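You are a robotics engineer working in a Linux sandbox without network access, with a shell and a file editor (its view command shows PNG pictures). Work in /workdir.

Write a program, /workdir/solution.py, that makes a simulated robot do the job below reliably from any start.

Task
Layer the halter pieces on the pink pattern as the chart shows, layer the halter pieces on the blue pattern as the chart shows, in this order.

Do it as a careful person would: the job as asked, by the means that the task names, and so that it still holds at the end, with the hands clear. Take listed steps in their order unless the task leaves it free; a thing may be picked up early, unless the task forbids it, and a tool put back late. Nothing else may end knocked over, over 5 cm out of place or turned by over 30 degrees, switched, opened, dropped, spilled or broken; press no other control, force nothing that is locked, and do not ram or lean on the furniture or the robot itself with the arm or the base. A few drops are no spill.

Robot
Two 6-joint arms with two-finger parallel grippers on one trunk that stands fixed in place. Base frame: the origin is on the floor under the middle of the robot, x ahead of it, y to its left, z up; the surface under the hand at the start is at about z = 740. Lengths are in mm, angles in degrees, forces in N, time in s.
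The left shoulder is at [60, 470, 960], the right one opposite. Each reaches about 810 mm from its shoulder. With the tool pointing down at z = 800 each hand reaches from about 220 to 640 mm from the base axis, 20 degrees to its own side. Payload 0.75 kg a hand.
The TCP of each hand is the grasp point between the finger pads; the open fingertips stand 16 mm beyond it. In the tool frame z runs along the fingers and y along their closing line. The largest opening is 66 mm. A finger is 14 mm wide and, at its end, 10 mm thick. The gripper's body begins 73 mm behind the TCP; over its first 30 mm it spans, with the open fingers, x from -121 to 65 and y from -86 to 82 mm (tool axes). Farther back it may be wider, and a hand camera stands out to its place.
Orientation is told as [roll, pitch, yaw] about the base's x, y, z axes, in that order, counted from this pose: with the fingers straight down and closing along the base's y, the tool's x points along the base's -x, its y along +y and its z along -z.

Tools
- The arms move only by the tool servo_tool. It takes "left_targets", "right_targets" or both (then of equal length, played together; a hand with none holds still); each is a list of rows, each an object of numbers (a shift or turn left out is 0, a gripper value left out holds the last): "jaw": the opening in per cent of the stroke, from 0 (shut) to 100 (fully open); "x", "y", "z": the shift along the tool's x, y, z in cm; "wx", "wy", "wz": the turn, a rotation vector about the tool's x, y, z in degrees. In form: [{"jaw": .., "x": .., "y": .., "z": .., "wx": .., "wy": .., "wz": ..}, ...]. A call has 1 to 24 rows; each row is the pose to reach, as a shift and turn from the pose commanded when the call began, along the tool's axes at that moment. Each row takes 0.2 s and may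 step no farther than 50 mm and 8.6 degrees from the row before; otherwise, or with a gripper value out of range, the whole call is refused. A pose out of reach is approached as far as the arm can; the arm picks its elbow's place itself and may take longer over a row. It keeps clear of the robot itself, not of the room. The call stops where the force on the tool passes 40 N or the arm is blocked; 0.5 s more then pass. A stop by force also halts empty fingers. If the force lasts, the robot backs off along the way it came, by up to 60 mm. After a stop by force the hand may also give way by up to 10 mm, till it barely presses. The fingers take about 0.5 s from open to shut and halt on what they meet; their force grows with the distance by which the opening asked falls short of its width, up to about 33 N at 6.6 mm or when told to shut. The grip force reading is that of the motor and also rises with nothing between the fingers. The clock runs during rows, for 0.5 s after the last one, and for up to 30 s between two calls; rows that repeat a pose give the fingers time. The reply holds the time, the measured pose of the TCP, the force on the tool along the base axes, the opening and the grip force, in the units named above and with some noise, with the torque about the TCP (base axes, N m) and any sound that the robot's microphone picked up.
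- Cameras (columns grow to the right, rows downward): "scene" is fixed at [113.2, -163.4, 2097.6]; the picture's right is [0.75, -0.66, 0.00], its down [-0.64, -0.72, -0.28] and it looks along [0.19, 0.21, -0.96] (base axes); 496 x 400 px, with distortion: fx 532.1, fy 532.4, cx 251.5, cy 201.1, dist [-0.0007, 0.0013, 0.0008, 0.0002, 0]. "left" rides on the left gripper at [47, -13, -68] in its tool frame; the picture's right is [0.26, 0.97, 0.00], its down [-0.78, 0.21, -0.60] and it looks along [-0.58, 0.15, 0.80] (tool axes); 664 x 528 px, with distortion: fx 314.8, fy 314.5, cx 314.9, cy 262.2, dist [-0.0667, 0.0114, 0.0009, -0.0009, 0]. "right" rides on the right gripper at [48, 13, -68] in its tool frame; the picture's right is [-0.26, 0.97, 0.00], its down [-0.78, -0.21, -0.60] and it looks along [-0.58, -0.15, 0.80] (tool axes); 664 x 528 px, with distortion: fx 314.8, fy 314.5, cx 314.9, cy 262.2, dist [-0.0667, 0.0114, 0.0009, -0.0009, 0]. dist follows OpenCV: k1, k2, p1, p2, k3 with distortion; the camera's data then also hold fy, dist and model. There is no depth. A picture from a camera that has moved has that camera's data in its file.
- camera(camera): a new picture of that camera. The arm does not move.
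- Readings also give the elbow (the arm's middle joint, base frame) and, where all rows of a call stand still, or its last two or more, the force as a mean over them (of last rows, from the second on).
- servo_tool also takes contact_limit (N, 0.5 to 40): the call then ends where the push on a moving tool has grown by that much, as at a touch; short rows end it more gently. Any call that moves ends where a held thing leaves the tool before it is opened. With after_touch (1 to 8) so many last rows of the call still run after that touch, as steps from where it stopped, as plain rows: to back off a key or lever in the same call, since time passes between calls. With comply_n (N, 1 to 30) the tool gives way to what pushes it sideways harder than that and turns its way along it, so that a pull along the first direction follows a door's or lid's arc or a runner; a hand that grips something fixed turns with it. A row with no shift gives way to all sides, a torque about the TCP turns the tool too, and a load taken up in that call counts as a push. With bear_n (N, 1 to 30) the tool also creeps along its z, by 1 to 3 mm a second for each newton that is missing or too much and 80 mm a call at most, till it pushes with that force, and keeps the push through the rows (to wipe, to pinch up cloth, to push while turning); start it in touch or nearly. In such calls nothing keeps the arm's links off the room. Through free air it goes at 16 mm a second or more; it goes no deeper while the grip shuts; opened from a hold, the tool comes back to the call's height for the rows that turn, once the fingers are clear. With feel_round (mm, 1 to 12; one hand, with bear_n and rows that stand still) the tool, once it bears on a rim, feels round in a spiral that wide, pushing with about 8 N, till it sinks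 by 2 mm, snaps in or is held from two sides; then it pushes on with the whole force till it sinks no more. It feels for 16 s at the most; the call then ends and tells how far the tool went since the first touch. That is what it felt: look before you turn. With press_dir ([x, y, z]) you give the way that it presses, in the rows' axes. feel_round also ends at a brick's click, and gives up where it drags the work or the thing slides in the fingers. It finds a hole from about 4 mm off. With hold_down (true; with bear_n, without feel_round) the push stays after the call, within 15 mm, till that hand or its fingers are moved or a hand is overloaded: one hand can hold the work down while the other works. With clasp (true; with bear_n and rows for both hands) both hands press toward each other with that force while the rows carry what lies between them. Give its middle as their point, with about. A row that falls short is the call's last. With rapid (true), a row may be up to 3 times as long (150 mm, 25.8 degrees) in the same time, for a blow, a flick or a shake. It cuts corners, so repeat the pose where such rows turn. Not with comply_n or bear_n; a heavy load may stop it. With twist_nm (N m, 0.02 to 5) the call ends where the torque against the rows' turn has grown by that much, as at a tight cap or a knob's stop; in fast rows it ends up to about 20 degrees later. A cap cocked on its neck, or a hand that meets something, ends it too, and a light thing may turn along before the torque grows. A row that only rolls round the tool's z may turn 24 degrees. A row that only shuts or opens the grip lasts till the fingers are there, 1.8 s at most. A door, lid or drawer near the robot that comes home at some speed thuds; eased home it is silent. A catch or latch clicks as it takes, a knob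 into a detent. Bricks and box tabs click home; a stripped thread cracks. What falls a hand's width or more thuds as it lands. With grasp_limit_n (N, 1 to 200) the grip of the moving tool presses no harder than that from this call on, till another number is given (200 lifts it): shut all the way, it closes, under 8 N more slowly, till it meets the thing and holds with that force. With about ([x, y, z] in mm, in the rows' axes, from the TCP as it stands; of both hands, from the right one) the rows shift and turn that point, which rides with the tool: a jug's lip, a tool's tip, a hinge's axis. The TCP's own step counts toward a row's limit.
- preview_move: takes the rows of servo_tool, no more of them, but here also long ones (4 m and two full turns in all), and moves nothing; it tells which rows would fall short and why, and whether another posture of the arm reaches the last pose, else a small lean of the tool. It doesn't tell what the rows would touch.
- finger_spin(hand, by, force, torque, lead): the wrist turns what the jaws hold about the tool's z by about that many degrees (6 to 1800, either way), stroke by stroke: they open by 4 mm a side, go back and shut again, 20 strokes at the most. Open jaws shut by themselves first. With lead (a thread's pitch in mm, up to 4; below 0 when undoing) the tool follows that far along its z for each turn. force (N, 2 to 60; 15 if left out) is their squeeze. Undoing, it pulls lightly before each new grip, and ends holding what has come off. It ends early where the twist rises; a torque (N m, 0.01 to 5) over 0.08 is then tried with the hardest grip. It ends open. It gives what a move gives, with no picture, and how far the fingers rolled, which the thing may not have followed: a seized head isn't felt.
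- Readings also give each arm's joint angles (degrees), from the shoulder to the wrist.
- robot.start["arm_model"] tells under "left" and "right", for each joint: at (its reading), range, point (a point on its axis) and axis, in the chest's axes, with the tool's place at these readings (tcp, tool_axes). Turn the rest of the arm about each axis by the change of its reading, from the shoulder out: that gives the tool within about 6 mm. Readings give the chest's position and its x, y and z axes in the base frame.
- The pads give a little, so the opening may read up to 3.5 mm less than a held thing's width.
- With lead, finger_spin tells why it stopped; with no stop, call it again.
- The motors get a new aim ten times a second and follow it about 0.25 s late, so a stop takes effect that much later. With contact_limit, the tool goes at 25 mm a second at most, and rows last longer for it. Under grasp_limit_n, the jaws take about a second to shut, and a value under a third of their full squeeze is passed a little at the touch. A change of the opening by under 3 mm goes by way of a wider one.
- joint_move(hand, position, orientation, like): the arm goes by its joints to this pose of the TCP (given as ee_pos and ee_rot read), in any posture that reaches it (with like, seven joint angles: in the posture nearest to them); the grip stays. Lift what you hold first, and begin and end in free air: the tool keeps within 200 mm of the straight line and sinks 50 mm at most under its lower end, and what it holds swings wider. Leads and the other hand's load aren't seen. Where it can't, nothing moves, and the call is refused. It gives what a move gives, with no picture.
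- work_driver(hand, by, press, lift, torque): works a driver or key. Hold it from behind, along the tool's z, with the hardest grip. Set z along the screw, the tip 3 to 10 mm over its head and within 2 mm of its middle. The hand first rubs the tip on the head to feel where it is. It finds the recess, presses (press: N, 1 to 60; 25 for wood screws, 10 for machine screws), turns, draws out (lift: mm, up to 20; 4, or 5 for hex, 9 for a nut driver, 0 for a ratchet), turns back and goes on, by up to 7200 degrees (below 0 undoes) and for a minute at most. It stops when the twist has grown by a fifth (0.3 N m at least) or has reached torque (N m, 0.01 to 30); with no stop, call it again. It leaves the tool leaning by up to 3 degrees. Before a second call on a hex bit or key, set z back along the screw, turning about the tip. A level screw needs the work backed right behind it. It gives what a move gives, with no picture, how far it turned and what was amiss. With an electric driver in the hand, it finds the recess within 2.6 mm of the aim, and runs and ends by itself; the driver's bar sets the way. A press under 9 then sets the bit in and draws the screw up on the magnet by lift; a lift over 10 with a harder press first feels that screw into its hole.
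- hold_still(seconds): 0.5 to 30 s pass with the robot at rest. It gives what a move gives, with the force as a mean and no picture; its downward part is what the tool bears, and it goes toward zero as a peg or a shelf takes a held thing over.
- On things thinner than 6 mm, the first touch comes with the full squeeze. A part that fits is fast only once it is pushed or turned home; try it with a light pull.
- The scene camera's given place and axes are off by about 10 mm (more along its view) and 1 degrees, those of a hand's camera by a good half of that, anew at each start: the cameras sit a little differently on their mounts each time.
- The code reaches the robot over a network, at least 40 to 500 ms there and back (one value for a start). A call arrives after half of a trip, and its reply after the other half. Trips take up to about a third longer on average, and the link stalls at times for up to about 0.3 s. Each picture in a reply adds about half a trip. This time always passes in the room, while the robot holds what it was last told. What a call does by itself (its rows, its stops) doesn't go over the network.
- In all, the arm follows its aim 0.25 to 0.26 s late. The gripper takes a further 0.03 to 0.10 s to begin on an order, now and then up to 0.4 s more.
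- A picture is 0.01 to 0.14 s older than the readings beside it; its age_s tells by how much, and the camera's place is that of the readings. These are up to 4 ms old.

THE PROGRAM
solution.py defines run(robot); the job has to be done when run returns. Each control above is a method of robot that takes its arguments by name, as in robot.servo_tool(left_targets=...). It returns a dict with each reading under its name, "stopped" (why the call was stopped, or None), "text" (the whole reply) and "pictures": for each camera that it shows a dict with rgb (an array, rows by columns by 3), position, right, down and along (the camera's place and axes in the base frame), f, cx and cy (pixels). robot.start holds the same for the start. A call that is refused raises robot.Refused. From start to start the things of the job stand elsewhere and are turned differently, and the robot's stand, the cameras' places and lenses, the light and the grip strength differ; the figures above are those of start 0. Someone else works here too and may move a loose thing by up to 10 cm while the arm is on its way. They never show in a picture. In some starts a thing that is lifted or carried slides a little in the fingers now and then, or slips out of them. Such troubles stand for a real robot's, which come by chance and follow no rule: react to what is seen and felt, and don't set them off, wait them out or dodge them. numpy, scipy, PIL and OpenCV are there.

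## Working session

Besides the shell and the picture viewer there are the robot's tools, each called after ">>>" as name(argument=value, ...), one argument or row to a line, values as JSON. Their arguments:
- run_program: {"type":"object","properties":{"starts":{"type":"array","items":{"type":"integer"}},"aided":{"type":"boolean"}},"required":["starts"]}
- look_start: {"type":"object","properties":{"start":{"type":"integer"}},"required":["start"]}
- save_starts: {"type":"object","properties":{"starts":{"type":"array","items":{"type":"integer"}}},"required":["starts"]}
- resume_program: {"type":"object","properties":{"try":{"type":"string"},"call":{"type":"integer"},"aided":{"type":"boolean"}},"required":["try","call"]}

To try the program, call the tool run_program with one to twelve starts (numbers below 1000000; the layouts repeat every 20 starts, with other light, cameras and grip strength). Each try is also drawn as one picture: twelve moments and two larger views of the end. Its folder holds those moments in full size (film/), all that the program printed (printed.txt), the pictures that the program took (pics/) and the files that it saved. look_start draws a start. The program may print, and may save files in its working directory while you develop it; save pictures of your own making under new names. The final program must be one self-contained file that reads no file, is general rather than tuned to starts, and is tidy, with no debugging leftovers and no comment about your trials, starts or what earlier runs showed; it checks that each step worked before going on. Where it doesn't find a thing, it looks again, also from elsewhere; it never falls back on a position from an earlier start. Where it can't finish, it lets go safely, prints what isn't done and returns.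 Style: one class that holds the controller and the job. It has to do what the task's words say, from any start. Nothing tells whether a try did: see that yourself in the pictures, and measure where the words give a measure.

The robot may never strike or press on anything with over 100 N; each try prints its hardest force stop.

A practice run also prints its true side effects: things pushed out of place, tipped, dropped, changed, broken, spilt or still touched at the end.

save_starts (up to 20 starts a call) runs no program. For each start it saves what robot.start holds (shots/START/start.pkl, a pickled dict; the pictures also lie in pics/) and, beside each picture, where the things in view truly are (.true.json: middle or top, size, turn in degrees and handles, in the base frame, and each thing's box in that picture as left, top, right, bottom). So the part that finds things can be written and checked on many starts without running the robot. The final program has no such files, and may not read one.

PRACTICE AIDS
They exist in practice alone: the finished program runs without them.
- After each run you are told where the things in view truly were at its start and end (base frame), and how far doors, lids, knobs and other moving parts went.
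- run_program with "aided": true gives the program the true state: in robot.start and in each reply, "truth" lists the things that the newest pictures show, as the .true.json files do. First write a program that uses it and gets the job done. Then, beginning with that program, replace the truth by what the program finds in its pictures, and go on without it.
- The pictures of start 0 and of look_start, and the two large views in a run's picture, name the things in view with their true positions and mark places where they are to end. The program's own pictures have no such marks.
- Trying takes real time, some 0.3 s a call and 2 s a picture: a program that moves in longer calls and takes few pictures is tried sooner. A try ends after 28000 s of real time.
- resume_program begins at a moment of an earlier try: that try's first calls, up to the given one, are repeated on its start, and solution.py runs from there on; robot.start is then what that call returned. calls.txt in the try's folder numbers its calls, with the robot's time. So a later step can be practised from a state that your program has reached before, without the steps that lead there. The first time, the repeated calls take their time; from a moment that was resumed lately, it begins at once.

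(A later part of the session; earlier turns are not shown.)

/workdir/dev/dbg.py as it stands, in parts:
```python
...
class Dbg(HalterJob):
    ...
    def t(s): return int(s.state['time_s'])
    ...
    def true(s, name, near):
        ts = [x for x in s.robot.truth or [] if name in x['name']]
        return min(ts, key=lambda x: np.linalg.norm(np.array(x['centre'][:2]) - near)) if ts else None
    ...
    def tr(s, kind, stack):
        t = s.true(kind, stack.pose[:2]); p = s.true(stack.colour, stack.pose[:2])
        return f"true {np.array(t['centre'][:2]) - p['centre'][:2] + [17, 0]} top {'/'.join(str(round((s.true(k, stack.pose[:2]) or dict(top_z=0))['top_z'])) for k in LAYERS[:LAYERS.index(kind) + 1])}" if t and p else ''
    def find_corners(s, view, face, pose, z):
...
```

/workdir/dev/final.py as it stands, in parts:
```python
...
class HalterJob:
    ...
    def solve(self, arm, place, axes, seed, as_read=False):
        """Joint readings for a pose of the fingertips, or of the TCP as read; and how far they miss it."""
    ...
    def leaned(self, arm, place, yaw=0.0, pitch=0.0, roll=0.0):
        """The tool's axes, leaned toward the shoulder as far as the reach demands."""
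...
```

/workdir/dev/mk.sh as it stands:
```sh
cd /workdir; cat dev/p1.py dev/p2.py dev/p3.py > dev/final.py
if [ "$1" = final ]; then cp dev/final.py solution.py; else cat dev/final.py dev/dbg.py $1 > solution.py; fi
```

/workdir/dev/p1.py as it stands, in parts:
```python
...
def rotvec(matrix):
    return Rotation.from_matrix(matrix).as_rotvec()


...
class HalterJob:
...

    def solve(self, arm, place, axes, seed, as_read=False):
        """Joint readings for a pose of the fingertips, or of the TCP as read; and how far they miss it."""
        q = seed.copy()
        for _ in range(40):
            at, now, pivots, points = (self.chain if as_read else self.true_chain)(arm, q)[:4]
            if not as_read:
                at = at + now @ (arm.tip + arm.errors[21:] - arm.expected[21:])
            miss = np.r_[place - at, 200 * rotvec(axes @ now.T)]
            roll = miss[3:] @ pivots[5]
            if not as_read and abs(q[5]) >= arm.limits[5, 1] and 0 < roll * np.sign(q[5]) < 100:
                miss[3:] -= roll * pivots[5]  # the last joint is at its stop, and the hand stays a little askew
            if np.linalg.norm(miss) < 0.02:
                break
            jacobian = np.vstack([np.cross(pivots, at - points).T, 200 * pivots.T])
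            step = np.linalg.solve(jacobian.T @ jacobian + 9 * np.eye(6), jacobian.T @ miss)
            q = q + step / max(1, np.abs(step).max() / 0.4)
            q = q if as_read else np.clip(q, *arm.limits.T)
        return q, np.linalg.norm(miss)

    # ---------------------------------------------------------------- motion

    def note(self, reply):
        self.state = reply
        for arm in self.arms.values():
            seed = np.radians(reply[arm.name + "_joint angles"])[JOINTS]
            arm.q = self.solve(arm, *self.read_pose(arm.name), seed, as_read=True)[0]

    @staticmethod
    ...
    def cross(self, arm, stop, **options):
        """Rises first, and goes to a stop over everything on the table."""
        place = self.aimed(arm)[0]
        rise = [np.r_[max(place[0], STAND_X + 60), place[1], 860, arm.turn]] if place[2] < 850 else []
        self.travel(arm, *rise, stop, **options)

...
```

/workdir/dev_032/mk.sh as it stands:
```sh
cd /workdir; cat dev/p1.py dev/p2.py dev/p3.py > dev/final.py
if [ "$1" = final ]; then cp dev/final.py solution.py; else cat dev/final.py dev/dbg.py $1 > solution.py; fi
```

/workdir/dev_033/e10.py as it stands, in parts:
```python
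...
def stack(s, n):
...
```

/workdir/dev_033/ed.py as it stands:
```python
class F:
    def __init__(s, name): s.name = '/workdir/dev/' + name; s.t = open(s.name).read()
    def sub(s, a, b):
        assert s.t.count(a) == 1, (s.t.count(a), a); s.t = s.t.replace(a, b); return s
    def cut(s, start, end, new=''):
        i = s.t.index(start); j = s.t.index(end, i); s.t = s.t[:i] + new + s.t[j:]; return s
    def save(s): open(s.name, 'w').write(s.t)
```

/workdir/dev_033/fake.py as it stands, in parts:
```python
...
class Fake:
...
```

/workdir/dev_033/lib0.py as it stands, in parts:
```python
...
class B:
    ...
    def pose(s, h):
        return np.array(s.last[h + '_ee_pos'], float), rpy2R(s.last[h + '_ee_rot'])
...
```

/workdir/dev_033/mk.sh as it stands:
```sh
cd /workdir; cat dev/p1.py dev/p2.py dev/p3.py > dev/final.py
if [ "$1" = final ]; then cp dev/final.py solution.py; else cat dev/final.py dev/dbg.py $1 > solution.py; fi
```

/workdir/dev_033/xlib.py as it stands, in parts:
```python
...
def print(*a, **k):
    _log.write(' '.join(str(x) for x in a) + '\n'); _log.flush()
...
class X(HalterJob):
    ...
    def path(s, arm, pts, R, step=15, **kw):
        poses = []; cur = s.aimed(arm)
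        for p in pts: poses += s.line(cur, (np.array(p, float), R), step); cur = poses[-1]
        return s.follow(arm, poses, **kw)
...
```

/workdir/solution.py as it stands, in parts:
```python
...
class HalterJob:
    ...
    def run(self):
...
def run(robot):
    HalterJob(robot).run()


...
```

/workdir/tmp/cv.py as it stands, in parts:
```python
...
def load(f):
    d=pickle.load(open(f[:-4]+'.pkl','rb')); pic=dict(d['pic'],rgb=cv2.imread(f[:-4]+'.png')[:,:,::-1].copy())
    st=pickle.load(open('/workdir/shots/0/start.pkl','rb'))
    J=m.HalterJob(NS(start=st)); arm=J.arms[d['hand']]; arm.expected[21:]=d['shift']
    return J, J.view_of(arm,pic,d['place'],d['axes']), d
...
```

```bash
cd /workdir; grep -n -B3 -m2 TROUBLE tmp/w1/log.txt; cat > tmp/ik.py <<'EOF'
import sys, pickle; sys.path[:0]=['/workdir/dev']
import final as m, numpy as np
from types import SimpleNamespace
np.set_printoptions(precision=1, suppress=True, linewidth=170)
st = pickle.load(open('/workdir/shots/1/start.pkl','rb'))
j = m.HalterJob(SimpleNamespace(start=st)); arm = j.arms['right']
print(np.degrees(arm.limits))
q = arm.home
for yaw in np.radians(np.arange(0, -140, -6)):
    p = np.array([277, -232, 794.]); ax = j.leaned(arm, p, yaw, np.radians(-30))
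    q, miss = j.solve(arm, p, ax, q); print(round(np.degrees(yaw)), np.degrees(q), round(miss, 1))
EOF
python tmp/ik.py
```

```text
30- see plain r [394.5 -52.2] 11.8 fit 0.98 fold None top 750 t350 pic 41
31-  tow home r corner -1 facing 1 bend -11.8 cost 23 to [ 311.4 -202.4] -0.0
32-  pinch r [-6.2] h -0.0 pitch 0.0 skew 0.0 o 1.5 lands 1 stops 0
33:TROUBLE solution.GiveUp: the right hand cannot reach [ 277. -232.  794.]
--
35- see plain r [394.3 -52.2] 11.4 fit 0.98 fold None top 750 t411 pic 45
36-  tow home r corner -1 facing 1 bend -11.4 cost 23 to [ 311.4 -202.4] -0.0
37-  pinch r [-6.1] h -0.0 pitch 0.0 skew 0.0 o 1.5 lands 1 stops 0
38:TROUBLE solution.GiveUp: the right hand cannot reach [ 277. -232.  794.]
[[-173.  173.]
 [-102.   68.]
 [   4.  176.]
 [-173.  173.]
 [-103.  124.]
 [-173.  173.]]
0 [ 64.7  10.8 139.5 -61.6  30.9 119.1] 0.0
-6 [ 65.6  12.  137.4 -57.2  34.3 120.9] 0.0
-12 [ 66.2  13.2 135.1 -53.1  37.7 122.8] 0.0
-18 [ 66.5  14.5 132.8 -49.3  40.9 124.9] 0.0
-24 [ 66.6  15.8 130.4 -45.8  44.1 127. ] 0.0
-30 [ 66.4  17.1 128.  -42.5  47.2 129.3] 0.0
-36 [ 66.1  18.4 125.6 -39.4  50.2 131.6] 0.0
-42 [ 65.7  19.7 123.2 -36.5  53.1 134.1] 0.0
-48 [ 65.   21.  120.9 -33.7  55.9 136.6] 0.0
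-54 [ 64.3  22.2 118.6 -31.   58.5 139.2] 0.0
-60 [ 63.4  23.3 116.4 -28.5  61.1 141.9] 0.0
-66 [ 62.4  24.5 114.3 -25.9  63.5 144.6] 0.0
-72 [ 61.3  25.5 112.3 -23.5  65.7 147.5] 0.0
-78 [ 60.1  26.5 110.4 -21.1  67.8 150.4] 0.0
-84 [ 58.9  27.4 108.6 -18.7  69.7 153.5] 0.0
-90 [ 57.6  28.2 107.1 -16.4  71.4 156.5] 0.0
-96 [ 56.3  29.  105.7 -14.1  72.9 159.7] 0.0
-102 [ 54.9  29.6 104.5 -11.7  74.2 162.9] 0.0
-108 [ 53.5  30.1 103.4  -9.4  75.3 166.2] 0.0
-114 [ 52.1  30.5 102.6  -7.1  76.2 169.6] 0.0
-120 [ 50.7  30.8 102.1  -4.8  76.8 172.9] 0.0
-126 [ 49.2  31.  101.7  -2.5  77.2 173. ] 0.2
-132 [ 47.7  31.1 101.6  -0.2  77.3 173. ] 0.4
-138 [ 46.2  31.  101.7   2.1  77.2 172.9] 0.7
```

```bash
cd /workdir; cat >> tmp/ik.py <<'EOF'
print()
q = arm.home
for yaw in np.radians(np.arange(0, -122, -6)):
    q, miss = j.solve(arm, p, j.leaned(arm, p, yaw, np.radians(-30)), q)
for dx in np.arange(0, 100, 10):
    pp = p + dx * np.array([.53, .85, 0]); q, miss = j.solve(arm, pp, j.leaned(arm, pp, -2.133, np.radians(-30)), q); print(dx, np.degrees(q), round(miss, 1))
for dx in np.arange(100, -50, -10):
    pp = p + dx * np.array([.53, .85, 0]); q, miss = j.solve(arm, pp, j.leaned(arm, pp, -2.133, np.radians(-30)), q); print(dx, np.degrees(q), round(miss, 1))
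EOF
python tmp/ik.py | tail -26; grep -n "def rate" -A32 dev/p3.py | grep -n twist; grep -B6 -m1 "cannot reach" runs/033_start36/log.txt
```

```text
0 [ 50.1  30.9 101.9  -3.9  77.  173. ] 0.1
10 [ 50.3  32.3  99.2  -3.8  78.2 173. ] 0.1
20 [ 50.5  33.7  96.5  -3.7  79.6 173. ] 0.1
30 [ 50.6  35.1  93.7  -3.6  80.9 173. ] 0.1
40 [ 50.8  36.6  90.8  -3.5  82.4 173. ] 0.1
50 [ 50.9  38.2  87.8  -3.4  83.8 173. ] 0.1
60 [ 51.1  39.7  84.7  -3.4  85.3 173. ] 0.1
70 [ 51.2  41.4  81.5  -3.3  86.9 173. ] 0.1
80 [ 51.4  43.1  78.2  -3.2  88.5 173. ] 0.1
90 [ 51.5  44.8  74.7  -3.1  90.3 173. ] 0.1
100 [ 51.6  46.7  71.   -3.1  92.1 173. ] 0.1
90 [ 51.5  44.8  74.7  -3.1  90.3 173. ] 0.1
80 [ 51.4  43.1  78.2  -3.2  88.5 173. ] 0.1
70 [ 51.2  41.4  81.5  -3.3  86.9 173. ] 0.1
60 [ 51.1  39.7  84.7  -3.4  85.3 173. ] 0.1
50 [ 50.9  38.2  87.8  -3.4  83.8 173. ] 0.1
40 [ 50.8  36.6  90.8  -3.5  82.4 173. ] 0.1
30 [ 50.6  35.1  93.7  -3.6  80.9 173. ] 0.1
20 [ 50.5  33.7  96.5  -3.7  79.6 173. ] 0.1
10 [ 50.3  32.3  99.2  -3.8  78.2 173. ] 0.1
0 [ 50.1  30.9 101.9  -3.9  77.  173. ] 0.1
-10 [ 49.9  29.6 104.5  -4.   75.7 173. ] 0.1
-20 [ 49.7  28.2 107.1  -4.2  74.5 173. ] 0.1
-30 [ 49.5  26.9 109.5  -4.3  73.3 173. ] 0.1
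-40 [ 49.3  25.7 112.   -4.5  72.1 173. ] 0.1
21:181-                twist, stances = np.abs(np.unwrap(wrap(yaws - np.arctan2(y, x)))), self.stances(arm, grip, yaws[0])
22:182-                if len(stances) and twist[0] < WRIST_TURN - 0.1 and twist.max() < WRIST_TURN + 0.2:
24:184-                    options.append((strain + 100 * np.abs(stances[0]).sum() + 3 * twist.max()
25:185-                                    + 200 * max(twist.max() - WRIST_TURN, 0) + 120 * awkward, arm.name, facing))
  there True [ 0.6 -0. ] f 0.99 1.00
  pinch r [-6.9] h -0.1 pitch 0.0 skew 0.0 o 1.5 lands 1 stops 1
 see plain l [454.6  14.3] -26.5 fit 0.95 1.00 t436
  tow home r corner -1 facing 1 bend 26.4 cost 115 to [ 258.2 -154.3] -0.1
  there True [-1.3 -1.5] f 1.00 1.00
  pinch r [-5.3] h -0.2 pitch 0.0 skew 0.0 o 0.8 lands 1 stops 0
TROUBLE <run_path>.GiveUp: the right hand cannot reach [ 229. -166.  794.]
```

```bash
cd /workdir; cat > tmp/t2.py <<'EOF'
import sys, os, time; sys.path[:0]=['/workdir','/workdir/dev']
d = f'/workdir/tmp/w{sys.argv[1]}'; os.system(f'rm -rf {d}; mkdir -p {d}'); os.chdir(d)
import solution as m, fake, numpy as np
r=fake.Fake(int(sys.argv[1]),m)
m.HalterJob.find_fingertips=lambda *a:1
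old = m.HalterJob.follow
def follow(s, arm, poses, *a, **k):
    try: return old(s, arm, poses, *a, **k)
    except m.GiveUp:
        q = arm.aim; print('from', np.degrees(q), arm.turn, np.degrees(arm.errors[:6]))
        for p, ax in poses:
            q, miss = s.solve(arm, p, ax, q); print(p, np.degrees(q), round(miss, 1))
        os._exit(0)
m.HalterJob.follow = follow
m.run(r)
EOF
OMP_NUM_THREADS=1 timeout 500 python -u tmp/t2.py 1
```

```text
from [ 54.2  58.1  45.7  -6.5 100.3 164.8] [-1.9 -0.4  0. ] [-0.  0. -0.  0.  0. -0.]
[364.3 -91.8 797.8] [ 54.1  57.1  48.4  -6.9  99.8 164.8] 0.0
[361.4 -99.8 796.5] [ 54.   56.2  50.9  -7.2  99.5 164.8] 0.0
[ 358.4 -107.8  795.3] [ 53.8  55.3  53.2  -7.6  99.2 164.9] 0.0
[ 355.4 -115.8  794. ] [ 53.7  54.5  55.5  -7.9  98.9 164.9] 0.0
[ 352.  -123.5  794. ] [ 53.5  52.6  59.4  -7.9  97.  165.2] 0.0
[ 348.6 -131.3  794. ] [ 53.2  50.7  63.   -7.9  95.2 165.4] 0.0
[ 344.4 -139.   794. ] [ 53.   49.   66.5  -7.7  93.5 166. ] 0.0
[ 340.3 -146.6  794. ] [ 52.7  47.3  69.8  -7.5  92.  166.6] 0.0
[ 335.4 -154.2  794. ] [ 52.5  45.7  73.   -7.2  90.5 167.3] 0.0
[ 330.6 -161.7  794. ] [ 52.2  44.1  76.1  -6.9  89.  168. ] 0.0
[ 325.2 -169.2  794. ] [ 52.   42.6  79.1  -6.5  87.6 168.9] 0.0
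[ 319.8 -176.7  794. ] [ 51.7  41.1  82.1  -6.1  86.2 169.7] 0.0
[ 314.  -184.2  794. ] [ 51.5  39.6  85.   -5.7  84.9 170.5] 0.0
[ 308.1 -191.8  794. ] [ 51.3  38.1  87.8  -5.4  83.6 171.3] 0.0
[ 302.  -199.5  794. ] [ 51.   36.7  90.7  -5.   82.2 172. ] 0.0
[ 295.9 -207.1  794. ] [ 50.8  35.3  93.5  -4.7  80.9 172.7] 0.0
[ 289.7 -215.2  794. ] [ 50.6  33.8  96.3  -4.4  79.6 173. ] 0.0
[ 283.4 -223.2  794. ] [ 50.4  32.4  99.   -4.2  78.3 173. ] 2.5
[ 277.1 -231.7  794. ] [ 50.2  30.9 101.8  -4.   77.  173. ] 3.6
[ 270.8 -240.2  794. ] [ 50.   29.5 104.6  -3.9  75.7 173. ] 4.7
[ 266.7 -246.3  794. ] [ 49.9  28.5 106.5  -3.9  74.8 173. ] 4.8
[ 262.5 -252.5  794. ] [ 49.7  27.6 108.3  -4.   73.9 173. ] 5.0
[ 258.4 -258.6  794. ] [ 49.6  26.6 110.2  -4.   73.  173. ] 5.1
```

```bash
cd /workdir; cat > tmp/edit3.py <<'EOF'
import sys; sys.path.insert(0, '/workdir/dev')
from ed import F
f = F('p1.py')
f.cut('    def solve(self', '    # ---------------------------------------------------------------- motion', '''    def solve(self, arm, place, axes, seed, as_read=False):
        """Joint readings for a pose of the fingertips, or of the TCP as read; and how far they miss it."""
        q, limits = seed.copy(), arm.limits + [[-np.inf, np.inf] if as_read else [0, 0]]
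        beyond = limits + np.outer(np.arange(6) == 5, [-0.4, 0.4])  # at the last joint's stop the hand may stay askew
        for _ in range(40):
            at, now, pivots, points = (self.chain if as_read else self.true_chain)(arm, q)[:4]
            if not as_read:
                at = at + now @ (arm.tip + arm.errors[21:] - arm.expected[21:])
            miss = np.r_[place - at, 200 * rotvec(axes @ now.T)]
            if np.linalg.norm(miss) < 0.02:
                break
            jacobian = np.vstack([np.cross(pivots, at - points).T, 200 * pivots.T])
            step = np.linalg.solve(jacobian.T @ jacobian + 9 * np.eye(6), jacobian.T @ miss)
            q = np.clip(q + step / max(1, np.abs(step).max() / 0.4), *beyond.T)
        return np.clip(q, *limits.T), np.linalg.norm(miss)

''')
f.save()
EOF
python tmp/edit3.py; sh dev/mk.sh; OMP_NUM_THREADS=1 timeout 500 python tmp/t.py 1 2>&1 | grep -E "TROUBLE|RESULT|tow|Error|SHORT|^[0-9]" & sh -c 'sleep 3'; sh dev/mk.sh dev/e34.py;  OMP_NUM_THREADS=1 timeout 500 python tmp/t.py 4 2>&1 | tail -30; wait
```

```text
survey 47 [8, 8] [array([0., 0.]), array([0., 0.])] gold2 mesh2 lini2 cup2 pink1 blue1
 see pink l [311.4 142.5] -0.0 fit 0.88 fold None top 750 t47 pic 2
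 see blue r [ 311.4 -202.5] -0.0 fit 0.87 fold None top 750 t53 pic 3
 see glitter l [311.8 315.8] -180.0 fit 0.99 fold None top 750 t58 pic 4
  tow flip l corner 0 facing -1 bend 48.0 cost 109 to [360.9 355.1] 48.0
  pinch l [-6.6] h -0.0 pitch 0.0 skew 0.0 o 1.5 lands 1 stops 0
 see plain l [365.1 349. ] 45.3 fit 0.98 fold None top 750 t93 pic 7
 see lining r [311.7 -29.8] -0.0 fit 0.99 fold None top 750 t96 pic 8
  pinch r [-9.1] h -0.0 pitch 0.0 skew 0.0 o 1.5 lands 1 stops 0
 see glitter r [487.5 -30.1] 180.0 fit 0.98 fold None top 750 t123 pic 10
  tow flip r corner 0 facing -1 bend 12.0 cost 173 to [399.9 -51.8] 12.0
  choice pitch 0
  pinch r [-5.7] h -0.0 pitch 0.0 skew -0.0 o 1.5 lands 1 stops 0
 see plain r [394.3 -52.7] 12.1 fit 0.98 fold None top 750 t160 pic 13
  tow home r corner -1 facing 1 bend -12.1 cost 24 to [ 311.4 -202.5] -0.0
  forced facing -1
  pinch r [-6.2] h -0.0 pitch 0.0 skew 0.0 o 1.5 lands 1 stops 0
LIES blue plain [[-5, -3], [-1, -4], [-1, 0]] f whole 0.63 rim 0.94 true [-2. -3.] top 750 pic 16

202.3999999999985 97 28 45.67891526222229
  tow flip l corner 0 facing -1 bend 48.0 cost 110 to [360.9 355.1] 48.0
  tow home l corner -1 facing 1 bend -45.3 cost 38 to [311.4 142.5] -0.0
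RESULT pink gold True 141
RESULT pink mesh True 201
RESULT pink lining True 267
RESULT pink cup True [0.1 0.9] 0.0 f 0.63 true [-4. -1.] top 750/750/750/750 t310
  tow flip r corner 0 facing -1 bend 12.0 cost 173 to [399.9 -51.8] 12.0
  tow home r corner -1 facing 1 bend -11.8 cost 23 to [ 311.4 -202.4] -0.0
RESULT blue gold True 395
RESULT blue mesh True 457
RESULT blue lining True 517
RESULT blue cup True [ 0.1 -1. ] -0.0 f 0.63 true [-4.  0.] top 750/750/750/750 t561
563.3999999999942 266 81 87.68884348869324
```

```bash
cd /workdir; sh dev/mk.sh dev/e34.py
```

```text
(no output)
```

>>> run_program(
  starts=[20,21,22,23,24,26,27,32,35,36,3,9],
  aided=true,
)

```text
start 20: the program ran to its end; ended at 68 s after 37 calls; force stops 0; side effects: none; picture: runs/034_start20/film.png
truly, at the start (base frame, mm): gold piece middle [379.0, 466.0, 750.0]; gold piece middle [555.0, 120.0, 750.0]; mesh piece middle [521.0, 293.0, 750.0]; mesh piece middle [345.0, -226.0, 750.0]; lining piece middle [345.0, 120.0, 750.0]; lining piece middle [521.0, -53.0, 750.0]; triangle cup middle [526.0, 466.0, 763.0]; triangle cup middle [526.0, -226.0, 763.0]; pink pattern middle [362.0, 293.0, 751.0], turned -90.0 degrees; blue pattern middle [362.0, -53.0, 751.0], turned -90.0 degrees; green work board middle [450.0, 120.0, 744.0], turned -90.0 degrees
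truly, at the end (base frame, mm): gold piece middle [379.0, 466.0, 750.0]; gold piece middle [555.0, 120.0, 750.0]; mesh piece middle [521.0, 293.0, 750.0]; mesh piece middle [345.0, -226.0, 750.0]; lining piece middle [345.0, 120.0, 750.0]; lining piece middle [521.0, -53.0, 750.0]; triangle cup middle [526.0, 466.0, 763.0]; triangle cup middle [526.0, -226.0, 763.0]; pink pattern middle [362.0, 293.0, 751.0], turned -90.0 degrees; blue pattern middle [362.0, -53.0, 751.0], turned -90.0 degrees; green work board middle [450.0, 120.0, 744.0], turned -90.0 degrees; skirt on a hanger middle [598.0, -625.0, 1092.0], turned -178.0 degrees; blouse on a hanger middle [594.0, -702.0, 1118.0], turned 178.0 degrees

start 21: the program ran to its end; ended at 65 s after 37 calls; force stops 0; side effects: none; picture: runs/034_start21/film.png
truly, at the start (base frame, mm): gold piece middle [330.0, 316.0, 750.0]; gold piece middle [505.0, -30.0, 750.0]; mesh piece middle [471.0, 143.0, 750.0]; mesh piece middle [294.0, -376.0, 750.0]; lining piece middle [295.0, -30.0, 750.0]; lining piece middle [470.0, -203.0, 750.0]; triangle cup middle [476.0, 316.0, 763.0]; triangle cup middle [476.0, -376.0, 763.0]; pink pattern middle [312.0, 143.0, 751.0], turned -90.0 degrees; blue pattern middle [312.0, -203.0, 751.0], turned -90.0 degrees; green work board middle [400.0, -30.0, 744.0], turned -90.0 degrees; black thumb nut middle [715.0, -290.0, 1175.0], turned -90.0 degrees; black thumb nut middle [715.0, -230.0, 1175.0], turned -90.0 degrees; chart middle [754.0, -207.0, 873.0], turned -85.0 degrees; winder bed middle [760.0, -30.0, 1200.0], turned -90.0 degrees
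truly, at the end (base frame, mm): gold piece middle [330.0, 316.0, 750.0]; gold piece middle [505.0, -30.0, 750.0]; mesh piece middle [471.0, 143.0, 750.0]; mesh piece middle [294.0, -376.0, 750.0]; lining piece middle [295.0, -30.0, 750.0]; lining piece middle [470.0, -203.0, 750.0]; triangle cup middle [476.0, 316.0, 763.0]; triangle cup middle [476.0, -376.0, 763.0]; pink pattern middle [312.0, 143.0, 751.0], turned -90.0 degrees; blue pattern middle [312.0, -203.0, 751.0], turned -90.0 degrees; green work board middle [400.0, -30.0, 744.0], turned -90.0 degrees; skirt on a hanger middle [548.0, -775.0, 1092.0], turned -178.0 degrees; black thumb nut middle [715.0, -290.0, 1175.0], turned -90.0 degrees

start 22: the program ran to its end; ended at 74 s after 37 calls; force stops 0; side effects: none; picture: runs/034_start22/film.png
truly, at the start (base frame, mm): gold piece middle [329.0, 466.0, 750.0]; gold piece middle [505.0, 120.0, 750.0]; mesh piece middle [471.0, 293.0, 750.0]; mesh piece middle [295.0, -226.0, 750.0]; lining piece middle [295.0, 120.0, 750.0]; lining piece middle [471.0, -53.0, 750.0]; triangle cup middle [476.0, 466.0, 763.0]; triangle cup middle [476.0, -226.0, 763.0]; pink pattern middle [312.0, 293.0, 751.0], turned -90.0 degrees; blue pattern middle [312.0, -53.0, 751.0], turned -90.0 degrees; green work board middle [400.0, 120.0, 744.0], turned -90.0 degrees; chart middle [729.0, -34.0, 873.0], turned -85.0 degrees; black thumb nut middle [715.0, -80.0, 1175.0], turned -90.0 degrees; black thumb nut middle [715.0, -140.0, 1175.0], turned -90.0 degrees
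truly, at the end (base frame, mm): gold piece middle [329.0, 466.0, 750.0]; gold piece middle [505.0, 120.0, 750.0]; mesh piece middle [471.0, 293.0, 750.0]; mesh piece middle [295.0, -226.0, 750.0]; lining piece middle [295.0, 120.0, 750.0]; lining piece middle [471.0, -53.0, 750.0]; triangle cup middle [476.0, 466.0, 763.0]; triangle cup middle [476.0, -226.0, 763.0]; pink pattern middle [312.0, 293.0, 751.0], turned -90.0 degrees; blue pattern middle [312.0, -53.0, 751.0], turned -90.0 degrees; green work board middle [400.0, 120.0, 744.0], turned -90.0 degrees; skirt on a hanger middle [548.0, -625.0, 1092.0], turned -178.0 degrees; blouse on a hanger middle [544.0, -702.0, 1118.0], turned 178.0 degrees

start 23: the program ran to its end; ended at 68 s after 37 calls; force stops 0; side effects: none; picture: runs/034_start23/film.png
truly, at the start (base frame, mm): gold piece middle [330.0, 316.0, 750.0]; gold piece middle [505.0, -30.0, 750.0]; mesh piece middle [471.0, 143.0, 750.0]; mesh piece middle [294.0, -376.0, 750.0]; lining piece middle [295.0, -30.0, 750.0]; lining piece middle [470.0, -203.0, 750.0]; triangle cup middle [476.0, 316.0, 763.0]; triangle cup middle [476.0, -376.0, 763.0]; pink pattern middle [312.0, 143.0, 751.0], turned -90.0 degrees; blue pattern middle [312.0, -203.0, 751.0], turned -90.0 degrees; green work board middle [400.0, -30.0, 744.0], turned -90.0 degrees; black thumb nut middle [715.0, -230.0, 1175.0], turned -90.0 degrees; black thumb nut middle [715.0, -290.0, 1175.0], turned -90.0 degrees
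truly, at the end (base frame, mm): gold piece middle [330.0, 316.0, 750.0]; gold piece middle [505.0, -30.0, 750.0]; mesh piece middle [471.0, 143.0, 750.0]; mesh piece middle [294.0, -376.0, 750.0]; lining piece middle [295.0, -30.0, 750.0]; lining piece middle [470.0, -203.0, 750.0]; triangle cup middle [476.0, 316.0, 763.0]; triangle cup middle [476.0, -376.0, 763.0]; pink pattern middle [312.0, 143.0, 751.0], turned -90.0 degrees; blue pattern middle [312.0, -203.0, 751.0], turned -90.0 degrees; green work board middle [400.0, -30.0, 744.0], turned -90.0 degrees; skirt on a hanger middle [548.0, -775.0, 1092.0], turned -178.0 degrees; chart middle [716.0, -222.0, 873.0], turned -88.0 degrees; black thumb nut middle [715.0, -290.0, 1175.0], turned -90.0 degrees

start 24: the program ran to its end; ended at 86 s after 37 calls; force stops 0; side effects: none; picture: runs/034_start24/film.png
truly, at the start (base frame, mm): gold piece middle [330.0, 316.0, 750.0]; gold piece middle [505.0, -30.0, 750.0]; mesh piece middle [471.0, 143.0, 750.0]; mesh piece middle [294.0, -376.0, 750.0]; lining piece middle [295.0, -30.0, 750.0]; lining piece middle [470.0, -203.0, 750.0]; triangle cup middle [476.0, 316.0, 763.0]; triangle cup middle [476.0, -376.0, 763.0]; pink pattern middle [312.0, 143.0, 751.0], turned -90.0 degrees; blue pattern middle [312.0, -203.0, 751.0], turned -90.0 degrees; green work board middle [400.0, -30.0, 744.0], turned -90.0 degrees; black thumb nut middle [715.0, -230.0, 1175.0], turned -90.0 degrees; chart middle [740.0, -207.0, 873.0], turned -94.0 degrees
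truly, at the end (base frame, mm): gold piece middle [330.0, 316.0, 750.0]; gold piece middle [505.0, -30.0, 750.0]; mesh piece middle [471.0, 143.0, 750.0]; mesh piece middle [294.0, -376.0, 750.0]; lining piece middle [295.0, -30.0, 750.0]; lining piece middle [470.0, -203.0, 750.0]; triangle cup middle [476.0, 316.0, 763.0]; triangle cup middle [476.0, -376.0, 763.0]; pink pattern middle [312.0, 143.0, 751.0], turned -90.0 degrees; blue pattern middle [312.0, -203.0, 751.0], turned -90.0 degrees; green work board middle [400.0, -30.0, 744.0], turned -90.0 degrees; skirt on a hanger middle [548.0, -775.0, 1092.0], turned -178.0 degrees

start 26: the program ran to its end; ended at 69 s after 37 calls; force stops 0; side effects: none; picture: runs/034_start26/film.png
truly, at the start (base frame, mm): gold piece middle [330.0, 316.0, 750.0]; gold piece middle [505.0, -30.0, 750.0]; mesh piece middle [471.0, 143.0, 750.0]; mesh piece middle [294.0, -376.0, 750.0]; lining piece middle [295.0, -30.0, 750.0]; lining piece middle [470.0, -203.0, 750.0]; triangle cup middle [476.0, 316.0, 763.0]; triangle cup middle [476.0, -376.0, 763.0]; pink pattern middle [312.0, 143.0, 751.0], turned -90.0 degrees; blue pattern middle [312.0, -203.0, 751.0], turned -90.0 degrees; green work board middle [400.0, -30.0, 744.0], turned -90.0 degrees; empty bobbin middle [715.0, 150.0, 1175.0], turned -90.0 degrees; brass thumb nut middle [715.0, 205.0, 1175.0], turned -90.0 degrees; tension spring middle [715.0, 260.0, 1177.0], turned -90.0 degrees; spool cap middle [715.0, 315.0, 1175.0], turned -90.0 degrees; bronze washer middle [778.0, 150.0, 1178.0], turned -90.0 degrees
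truly, at the end (base frame, mm): gold piece middle [330.0, 316.0, 750.0]; gold piece middle [505.0, -30.0, 750.0]; mesh piece middle [471.0, 143.0, 750.0]; mesh piece middle [294.0, -376.0, 750.0]; lining piece middle [295.0, -30.0, 750.0]; lining piece middle [470.0, -203.0, 750.0]; triangle cup middle [476.0, 316.0, 763.0]; triangle cup middle [476.0, -376.0, 763.0]; pink pattern middle [312.0, 143.0, 751.0], turned -90.0 degrees; blue pattern middle [312.0, -203.0, 751.0], turned -90.0 degrees; green work board middle [400.0, -30.0, 744.0], turned -90.0 degrees; skirt on a hanger middle [548.0, -775.0, 1092.0], turned -178.0 degrees

start 27: the program ran to its end; ended at 68 s after 37 calls; force stops 0; side effects: none; picture: runs/034_start27/film.png
truly, at the start (base frame, mm): gold piece middle [330.0, 466.0, 750.0]; gold piece middle [505.0, 120.0, 750.0]; mesh piece middle [471.0, 293.0, 750.0]; mesh piece middle [294.0, -226.0, 750.0]; lining piece middle [295.0, 120.0, 750.0]; lining piece middle [471.0, -53.0, 750.0]; triangle cup middle [476.0, 466.0, 763.0]; triangle cup middle [476.0, -226.0, 763.0]; pink pattern middle [312.0, 293.0, 751.0], turned -90.0 degrees; blue pattern middle [312.0, -53.0, 751.0], turned -90.0 degrees; green work board middle [400.0, 120.0, 744.0], turned -90.0 degrees; chart middle [756.0, -65.0, 873.0], turned -85.0 degrees
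truly, at the end (base frame, mm): gold piece middle [330.0, 466.0, 750.0]; gold piece middle [505.0, 120.0, 750.0]; mesh piece middle [471.0, 293.0, 750.0]; mesh piece middle [294.0, -226.0, 750.0]; lining piece middle [295.0, 120.0, 750.0]; lining piece middle [471.0, -53.0, 750.0]; triangle cup middle [476.0, 466.0, 763.0]; triangle cup middle [476.0, -226.0, 763.0]; pink pattern middle [312.0, 293.0, 751.0], turned -90.0 degrees; blue pattern middle [312.0, -53.0, 751.0], turned -90.0 degrees; green work board middle [400.0, 120.0, 744.0], turned -90.0 degrees; skirt on a hanger middle [548.0, -625.0, 1092.0], turned -178.0 degrees; blouse on a hanger middle [544.0, -703.0, 1118.0], turned 178.0 degrees

start 32: the program ran to its end; ended at 67 s after 37 calls; force stops 0; side effects: none; picture: runs/034_start32/film.png
truly, at the start (base frame, mm): gold piece middle [330.0, 416.0, 750.0]; gold piece middle [505.0, 70.0, 750.0]; mesh piece middle [471.0, 243.0, 750.0]; mesh piece middle [294.0, -276.0, 750.0]; lining piece middle [295.0, 70.0, 750.0]; lining piece middle [471.0, -103.0, 750.0]; triangle cup middle [476.0, 416.0, 763.0]; triangle cup middle [476.0, -276.0, 763.0]; pink pattern middle [312.0, 243.0, 751.0], turned -90.0 degrees; blue pattern middle [312.0, -103.0, 751.0], turned -90.0 degrees; green work board middle [400.0, 70.0, 744.0], turned -90.0 degrees; chart middle [744.0, -36.0, 873.0], turned -89.0 degrees
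truly, at the end (base frame, mm): gold piece middle [330.0, 416.0, 750.0]; gold piece middle [505.0, 70.0, 750.0]; mesh piece middle [471.0, 243.0, 750.0]; mesh piece middle [294.0, -276.0, 750.0]; lining piece middle [295.0, 70.0, 750.0]; lining piece middle [471.0, -103.0, 750.0]; triangle cup middle [476.0, 416.0, 763.0]; triangle cup middle [476.0, -276.0, 763.0]; pink pattern middle [312.0, 243.0, 751.0], turned -90.0 degrees; blue pattern middle [312.0, -103.0, 751.0], turned -90.0 degrees; green work board middle [400.0, 70.0, 744.0], turned -90.0 degrees; skirt on a hanger middle [548.0, -675.0, 1092.0], turned -178.0 degrees

start 35: the program ran to its end; ended at 71 s after 37 calls; force stops 0; side effects: none; picture: runs/034_start35/film.png
truly, at the start (base frame, mm): gold piece middle [380.0, 416.0, 750.0]; gold piece middle [555.0, 70.0, 750.0]; mesh piece middle [521.0, 243.0, 750.0]; mesh piece middle [344.0, -276.0, 750.0]; lining piece middle [345.0, 70.0, 750.0]; lining piece middle [521.0, -103.0, 750.0]; triangle cup middle [526.0, 416.0, 763.0]; triangle cup middle [526.0, -276.0, 763.0]; pink pattern middle [362.0, 243.0, 751.0], turned -90.0 degrees; blue pattern middle [362.0, -103.0, 751.0], turned -90.0 degrees; green work board middle [450.0, 70.0, 744.0], turned -90.0 degrees
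truly, at the end (base frame, mm): gold piece middle [380.0, 416.0, 750.0]; gold piece middle [555.0, 70.0, 750.0]; mesh piece middle [521.0, 243.0, 750.0]; mesh piece middle [344.0, -276.0, 750.0]; lining piece middle [345.0, 70.0, 750.0]; lining piece middle [521.0, -103.0, 750.0]; triangle cup middle [526.0, 416.0, 763.0]; triangle cup middle [526.0, -276.0, 763.0]; pink pattern middle [362.0, 243.0, 751.0], turned -90.0 degrees; blue pattern middle [362.0, -103.0, 751.0], turned -90.0 degrees; green work board middle [450.0, 70.0, 744.0], turned -90.0 degrees; skirt on a hanger middle [598.0, -675.0, 1092.0], turned -178.0 degrees

start 36: the program ran to its end; ended at 70 s after 37 calls; force stops 0; side effects: none; picture: runs/034_start36/film.png
truly, at the start (base frame, mm): gold piece middle [279.0, 366.0, 750.0]; gold piece middle [455.0, 20.0, 750.0]; mesh piece middle [421.0, 193.0, 750.0]; mesh piece middle [245.0, -326.0, 750.0]; lining piece middle [245.0, 20.0, 750.0]; lining piece middle [421.0, -153.0, 750.0]; triangle cup middle [426.0, 366.0, 763.0]; triangle cup middle [426.0, -326.0, 763.0]; pink pattern middle [262.0, 193.0, 751.0], turned -90.0 degrees; blue pattern middle [262.0, -153.0, 751.0], turned -90.0 degrees; green work board middle [350.0, 20.0, 744.0], turned -90.0 degrees; black thumb nut middle [665.0, -180.0, 1175.0], turned -90.0 degrees; empty bobbin middle [665.0, 200.0, 1175.0], turned -90.0 degrees; brass thumb nut middle [665.0, 255.0, 1175.0], turned -90.0 degrees
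truly, at the end (base frame, mm): gold piece middle [279.0, 366.0, 750.0]; gold piece middle [455.0, 20.0, 750.0]; mesh piece middle [421.0, 193.0, 750.0]; mesh piece middle [245.0, -326.0, 750.0]; lining piece middle [245.0, 20.0, 750.0]; lining piece middle [421.0, -153.0, 750.0]; triangle cup middle [426.0, 366.0, 763.0]; triangle cup middle [426.0, -326.0, 763.0]; pink pattern middle [262.0, 193.0, 751.0], turned -90.0 degrees; blue pattern middle [262.0, -153.0, 751.0], turned -90.0 degrees; green work board middle [350.0, 20.0, 744.0], turned -90.0 degrees; skirt on a hanger middle [498.0, -725.0, 1092.0], turned -178.0 degrees

start 3: the program ran to its end; ended at 72 s after 37 calls; force stops 0; side effects: none; picture: runs/034_start3/film.png
truly, at the start (base frame, mm): gold piece middle [330.0, 316.0, 750.0]; gold piece middle [505.0, -30.0, 750.0]; mesh piece middle [471.0, 143.0, 750.0]; mesh piece middle [294.0, -376.0, 750.0]; lining piece middle [295.0, -30.0, 750.0]; lining piece middle [470.0, -203.0, 750.0]; triangle cup middle [476.0, 316.0, 763.0]; triangle cup middle [476.0, -376.0, 763.0]; pink pattern middle [312.0, 143.0, 751.0], turned -90.0 degrees; blue pattern middle [312.0, -203.0, 751.0], turned -90.0 degrees; green work board middle [400.0, -30.0, 744.0], turned -90.0 degrees; black thumb nut middle [715.0, -230.0, 1175.0], turned -90.0 degrees; black thumb nut middle [715.0, -290.0, 1175.0], turned -90.0 degrees
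truly, at the end (base frame, mm): gold piece middle [330.0, 316.0, 750.0]; gold piece middle [505.0, -30.0, 750.0]; mesh piece middle [471.0, 143.0, 750.0]; mesh piece middle [294.0, -376.0, 750.0]; lining piece middle [295.0, -30.0, 750.0]; lining piece middle [470.0, -203.0, 750.0]; triangle cup middle [476.0, 316.0, 763.0]; triangle cup middle [476.0, -376.0, 763.0]; pink pattern middle [312.0, 143.0, 751.0], turned -90.0 degrees; blue pattern middle [312.0, -203.0, 751.0], turned -90.0 degrees; green work board middle [400.0, -30.0, 744.0], turned -90.0 degrees; skirt on a hanger middle [548.0, -775.0, 1092.0], turned -178.0 degrees; chart middle [716.0, -222.0, 873.0], turned -88.0 degrees; black thumb nut middle [715.0, -290.0, 1175.0], turned -90.0 degrees

start 9: the program ran to its end; ended at 71 s after 37 calls; force stops 0; side effects: none; picture: runs/034_start9/film.png
truly, at the start (base frame, mm): gold piece middle [330.0, 316.0, 750.0]; gold piece middle [505.0, -30.0, 750.0]; mesh piece middle [471.0, 143.0, 750.0]; mesh piece middle [294.0, -376.0, 750.0]; lining piece middle [295.0, -30.0, 750.0]; lining piece middle [470.0, -203.0, 750.0]; triangle cup middle [476.0, 316.0, 763.0]; triangle cup middle [476.0, -376.0, 763.0]; pink pattern middle [312.0, 143.0, 751.0], turned -90.0 degrees; blue pattern middle [312.0, -203.0, 751.0], turned -90.0 degrees; green work board middle [400.0, -30.0, 744.0], turned -90.0 degrees; empty bobbin middle [715.0, 150.0, 1175.0], turned -90.0 degrees
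truly, at the end (base frame, mm): gold piece middle [330.0, 316.0, 750.0]; gold piece middle [505.0, -30.0, 750.0]; mesh piece middle [471.0, 143.0, 750.0]; mesh piece middle [294.0, -376.0, 750.0]; lining piece middle [295.0, -30.0, 750.0]; lining piece middle [470.0, -203.0, 750.0]; triangle cup middle [476.0, 316.0, 763.0]; triangle cup middle [476.0, -376.0, 763.0]; pink pattern middle [312.0, 143.0, 751.0], turned -90.0 degrees; blue pattern middle [312.0, -203.0, 751.0], turned -90.0 degrees; green work board middle [400.0, -30.0, 744.0], turned -90.0 degrees; skirt on a hanger middle [548.0, -775.0, 1092.0], turned -178.0 degrees
```

```bash
cd /workdir; tail -22 runs/034_start20/log.txt
```

```text
survey 61 [8, 7] [array([0., 0.]), array([0., 0.])] gold2 mesh3 lini2 cup2 pink1 blue1
.locate(colour, s.choose_pattern(colour).middle).pose, layers=0)
                                                                                   ~~~~~~~~^^^^^^^^^^^^^^^^^^^^^^^^^^^^^^^^^^^^^^^^^
  File "solution.py", line 1397, in locate
    log(f' see {t.face} {s.cur.arm.name[0]} {t.pose[:2]} {deg(t.pose[2])} fit {t.fit:.2f} fold {s.folded_corner(t) if kind in LAYERS[:3] else None} top {(s.true(kind, t.middle) or dict(top_z=0))['top_z']:.0f} t{n0} pic {s.n}'); return t
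                                                                                                                                                         ~~~~~~~~~~~~~~~~~~~~~~~~~~~~~~~~~~~~~~~~~^^^^^^^^^
KeyError: 'top_z'
```

```bash
cd /workdir; python - <<'EOF'
import sys; sys.path.insert(0, '/workdir/dev')
from ed import F
f = F('dbg.py')
f.sub("(s.true(kind, t.middle) or dict(top_z=0))['top_z']:.0f", "(s.true(kind, t.middle) or {}).get('top_z', 0):.0f")
f.sub("(s.true(k, stack.pose[:2]) or dict(top_z=0))['top_z']", "(s.true(k, stack.pose[:2]) or {}).get('top_z', 0)")
f.save()
EOF
sh dev/mk.sh dev/e34.py; python -c "import ast;ast.parse(open('solution.py').read())"; grep -h survey runs/034_start*/log.txt | cut -d] -f5-
```

```text
 gold2 mesh3 lini2 cup2 pink1 blue1
 gold2 mesh2 lini2 cup2 pink1 blue1
 gold2 mesh3 lini2 cup2 pink1 blue1
 gold2 mesh2 lini2 cup2 pink1 blue1
 gold2 mesh2 lini2 cup2 pink1 blue1
 gold2 mesh2 lini2 cup2 pink1 blue1
 gold2 mesh3 lini2 cup2 pink1 blue1
 gold2 mesh2 lini2 cup2 pink1 blue1
 gold2 mesh3 lini2 cup2 pink1 blue1
 gold2 mesh2 lini2 cup2 pink1 blue1
 gold2 mesh2 lini2 cup2 pink1 blue1
 gold2 mesh2 lini2 cup2 pink1 blue1
```

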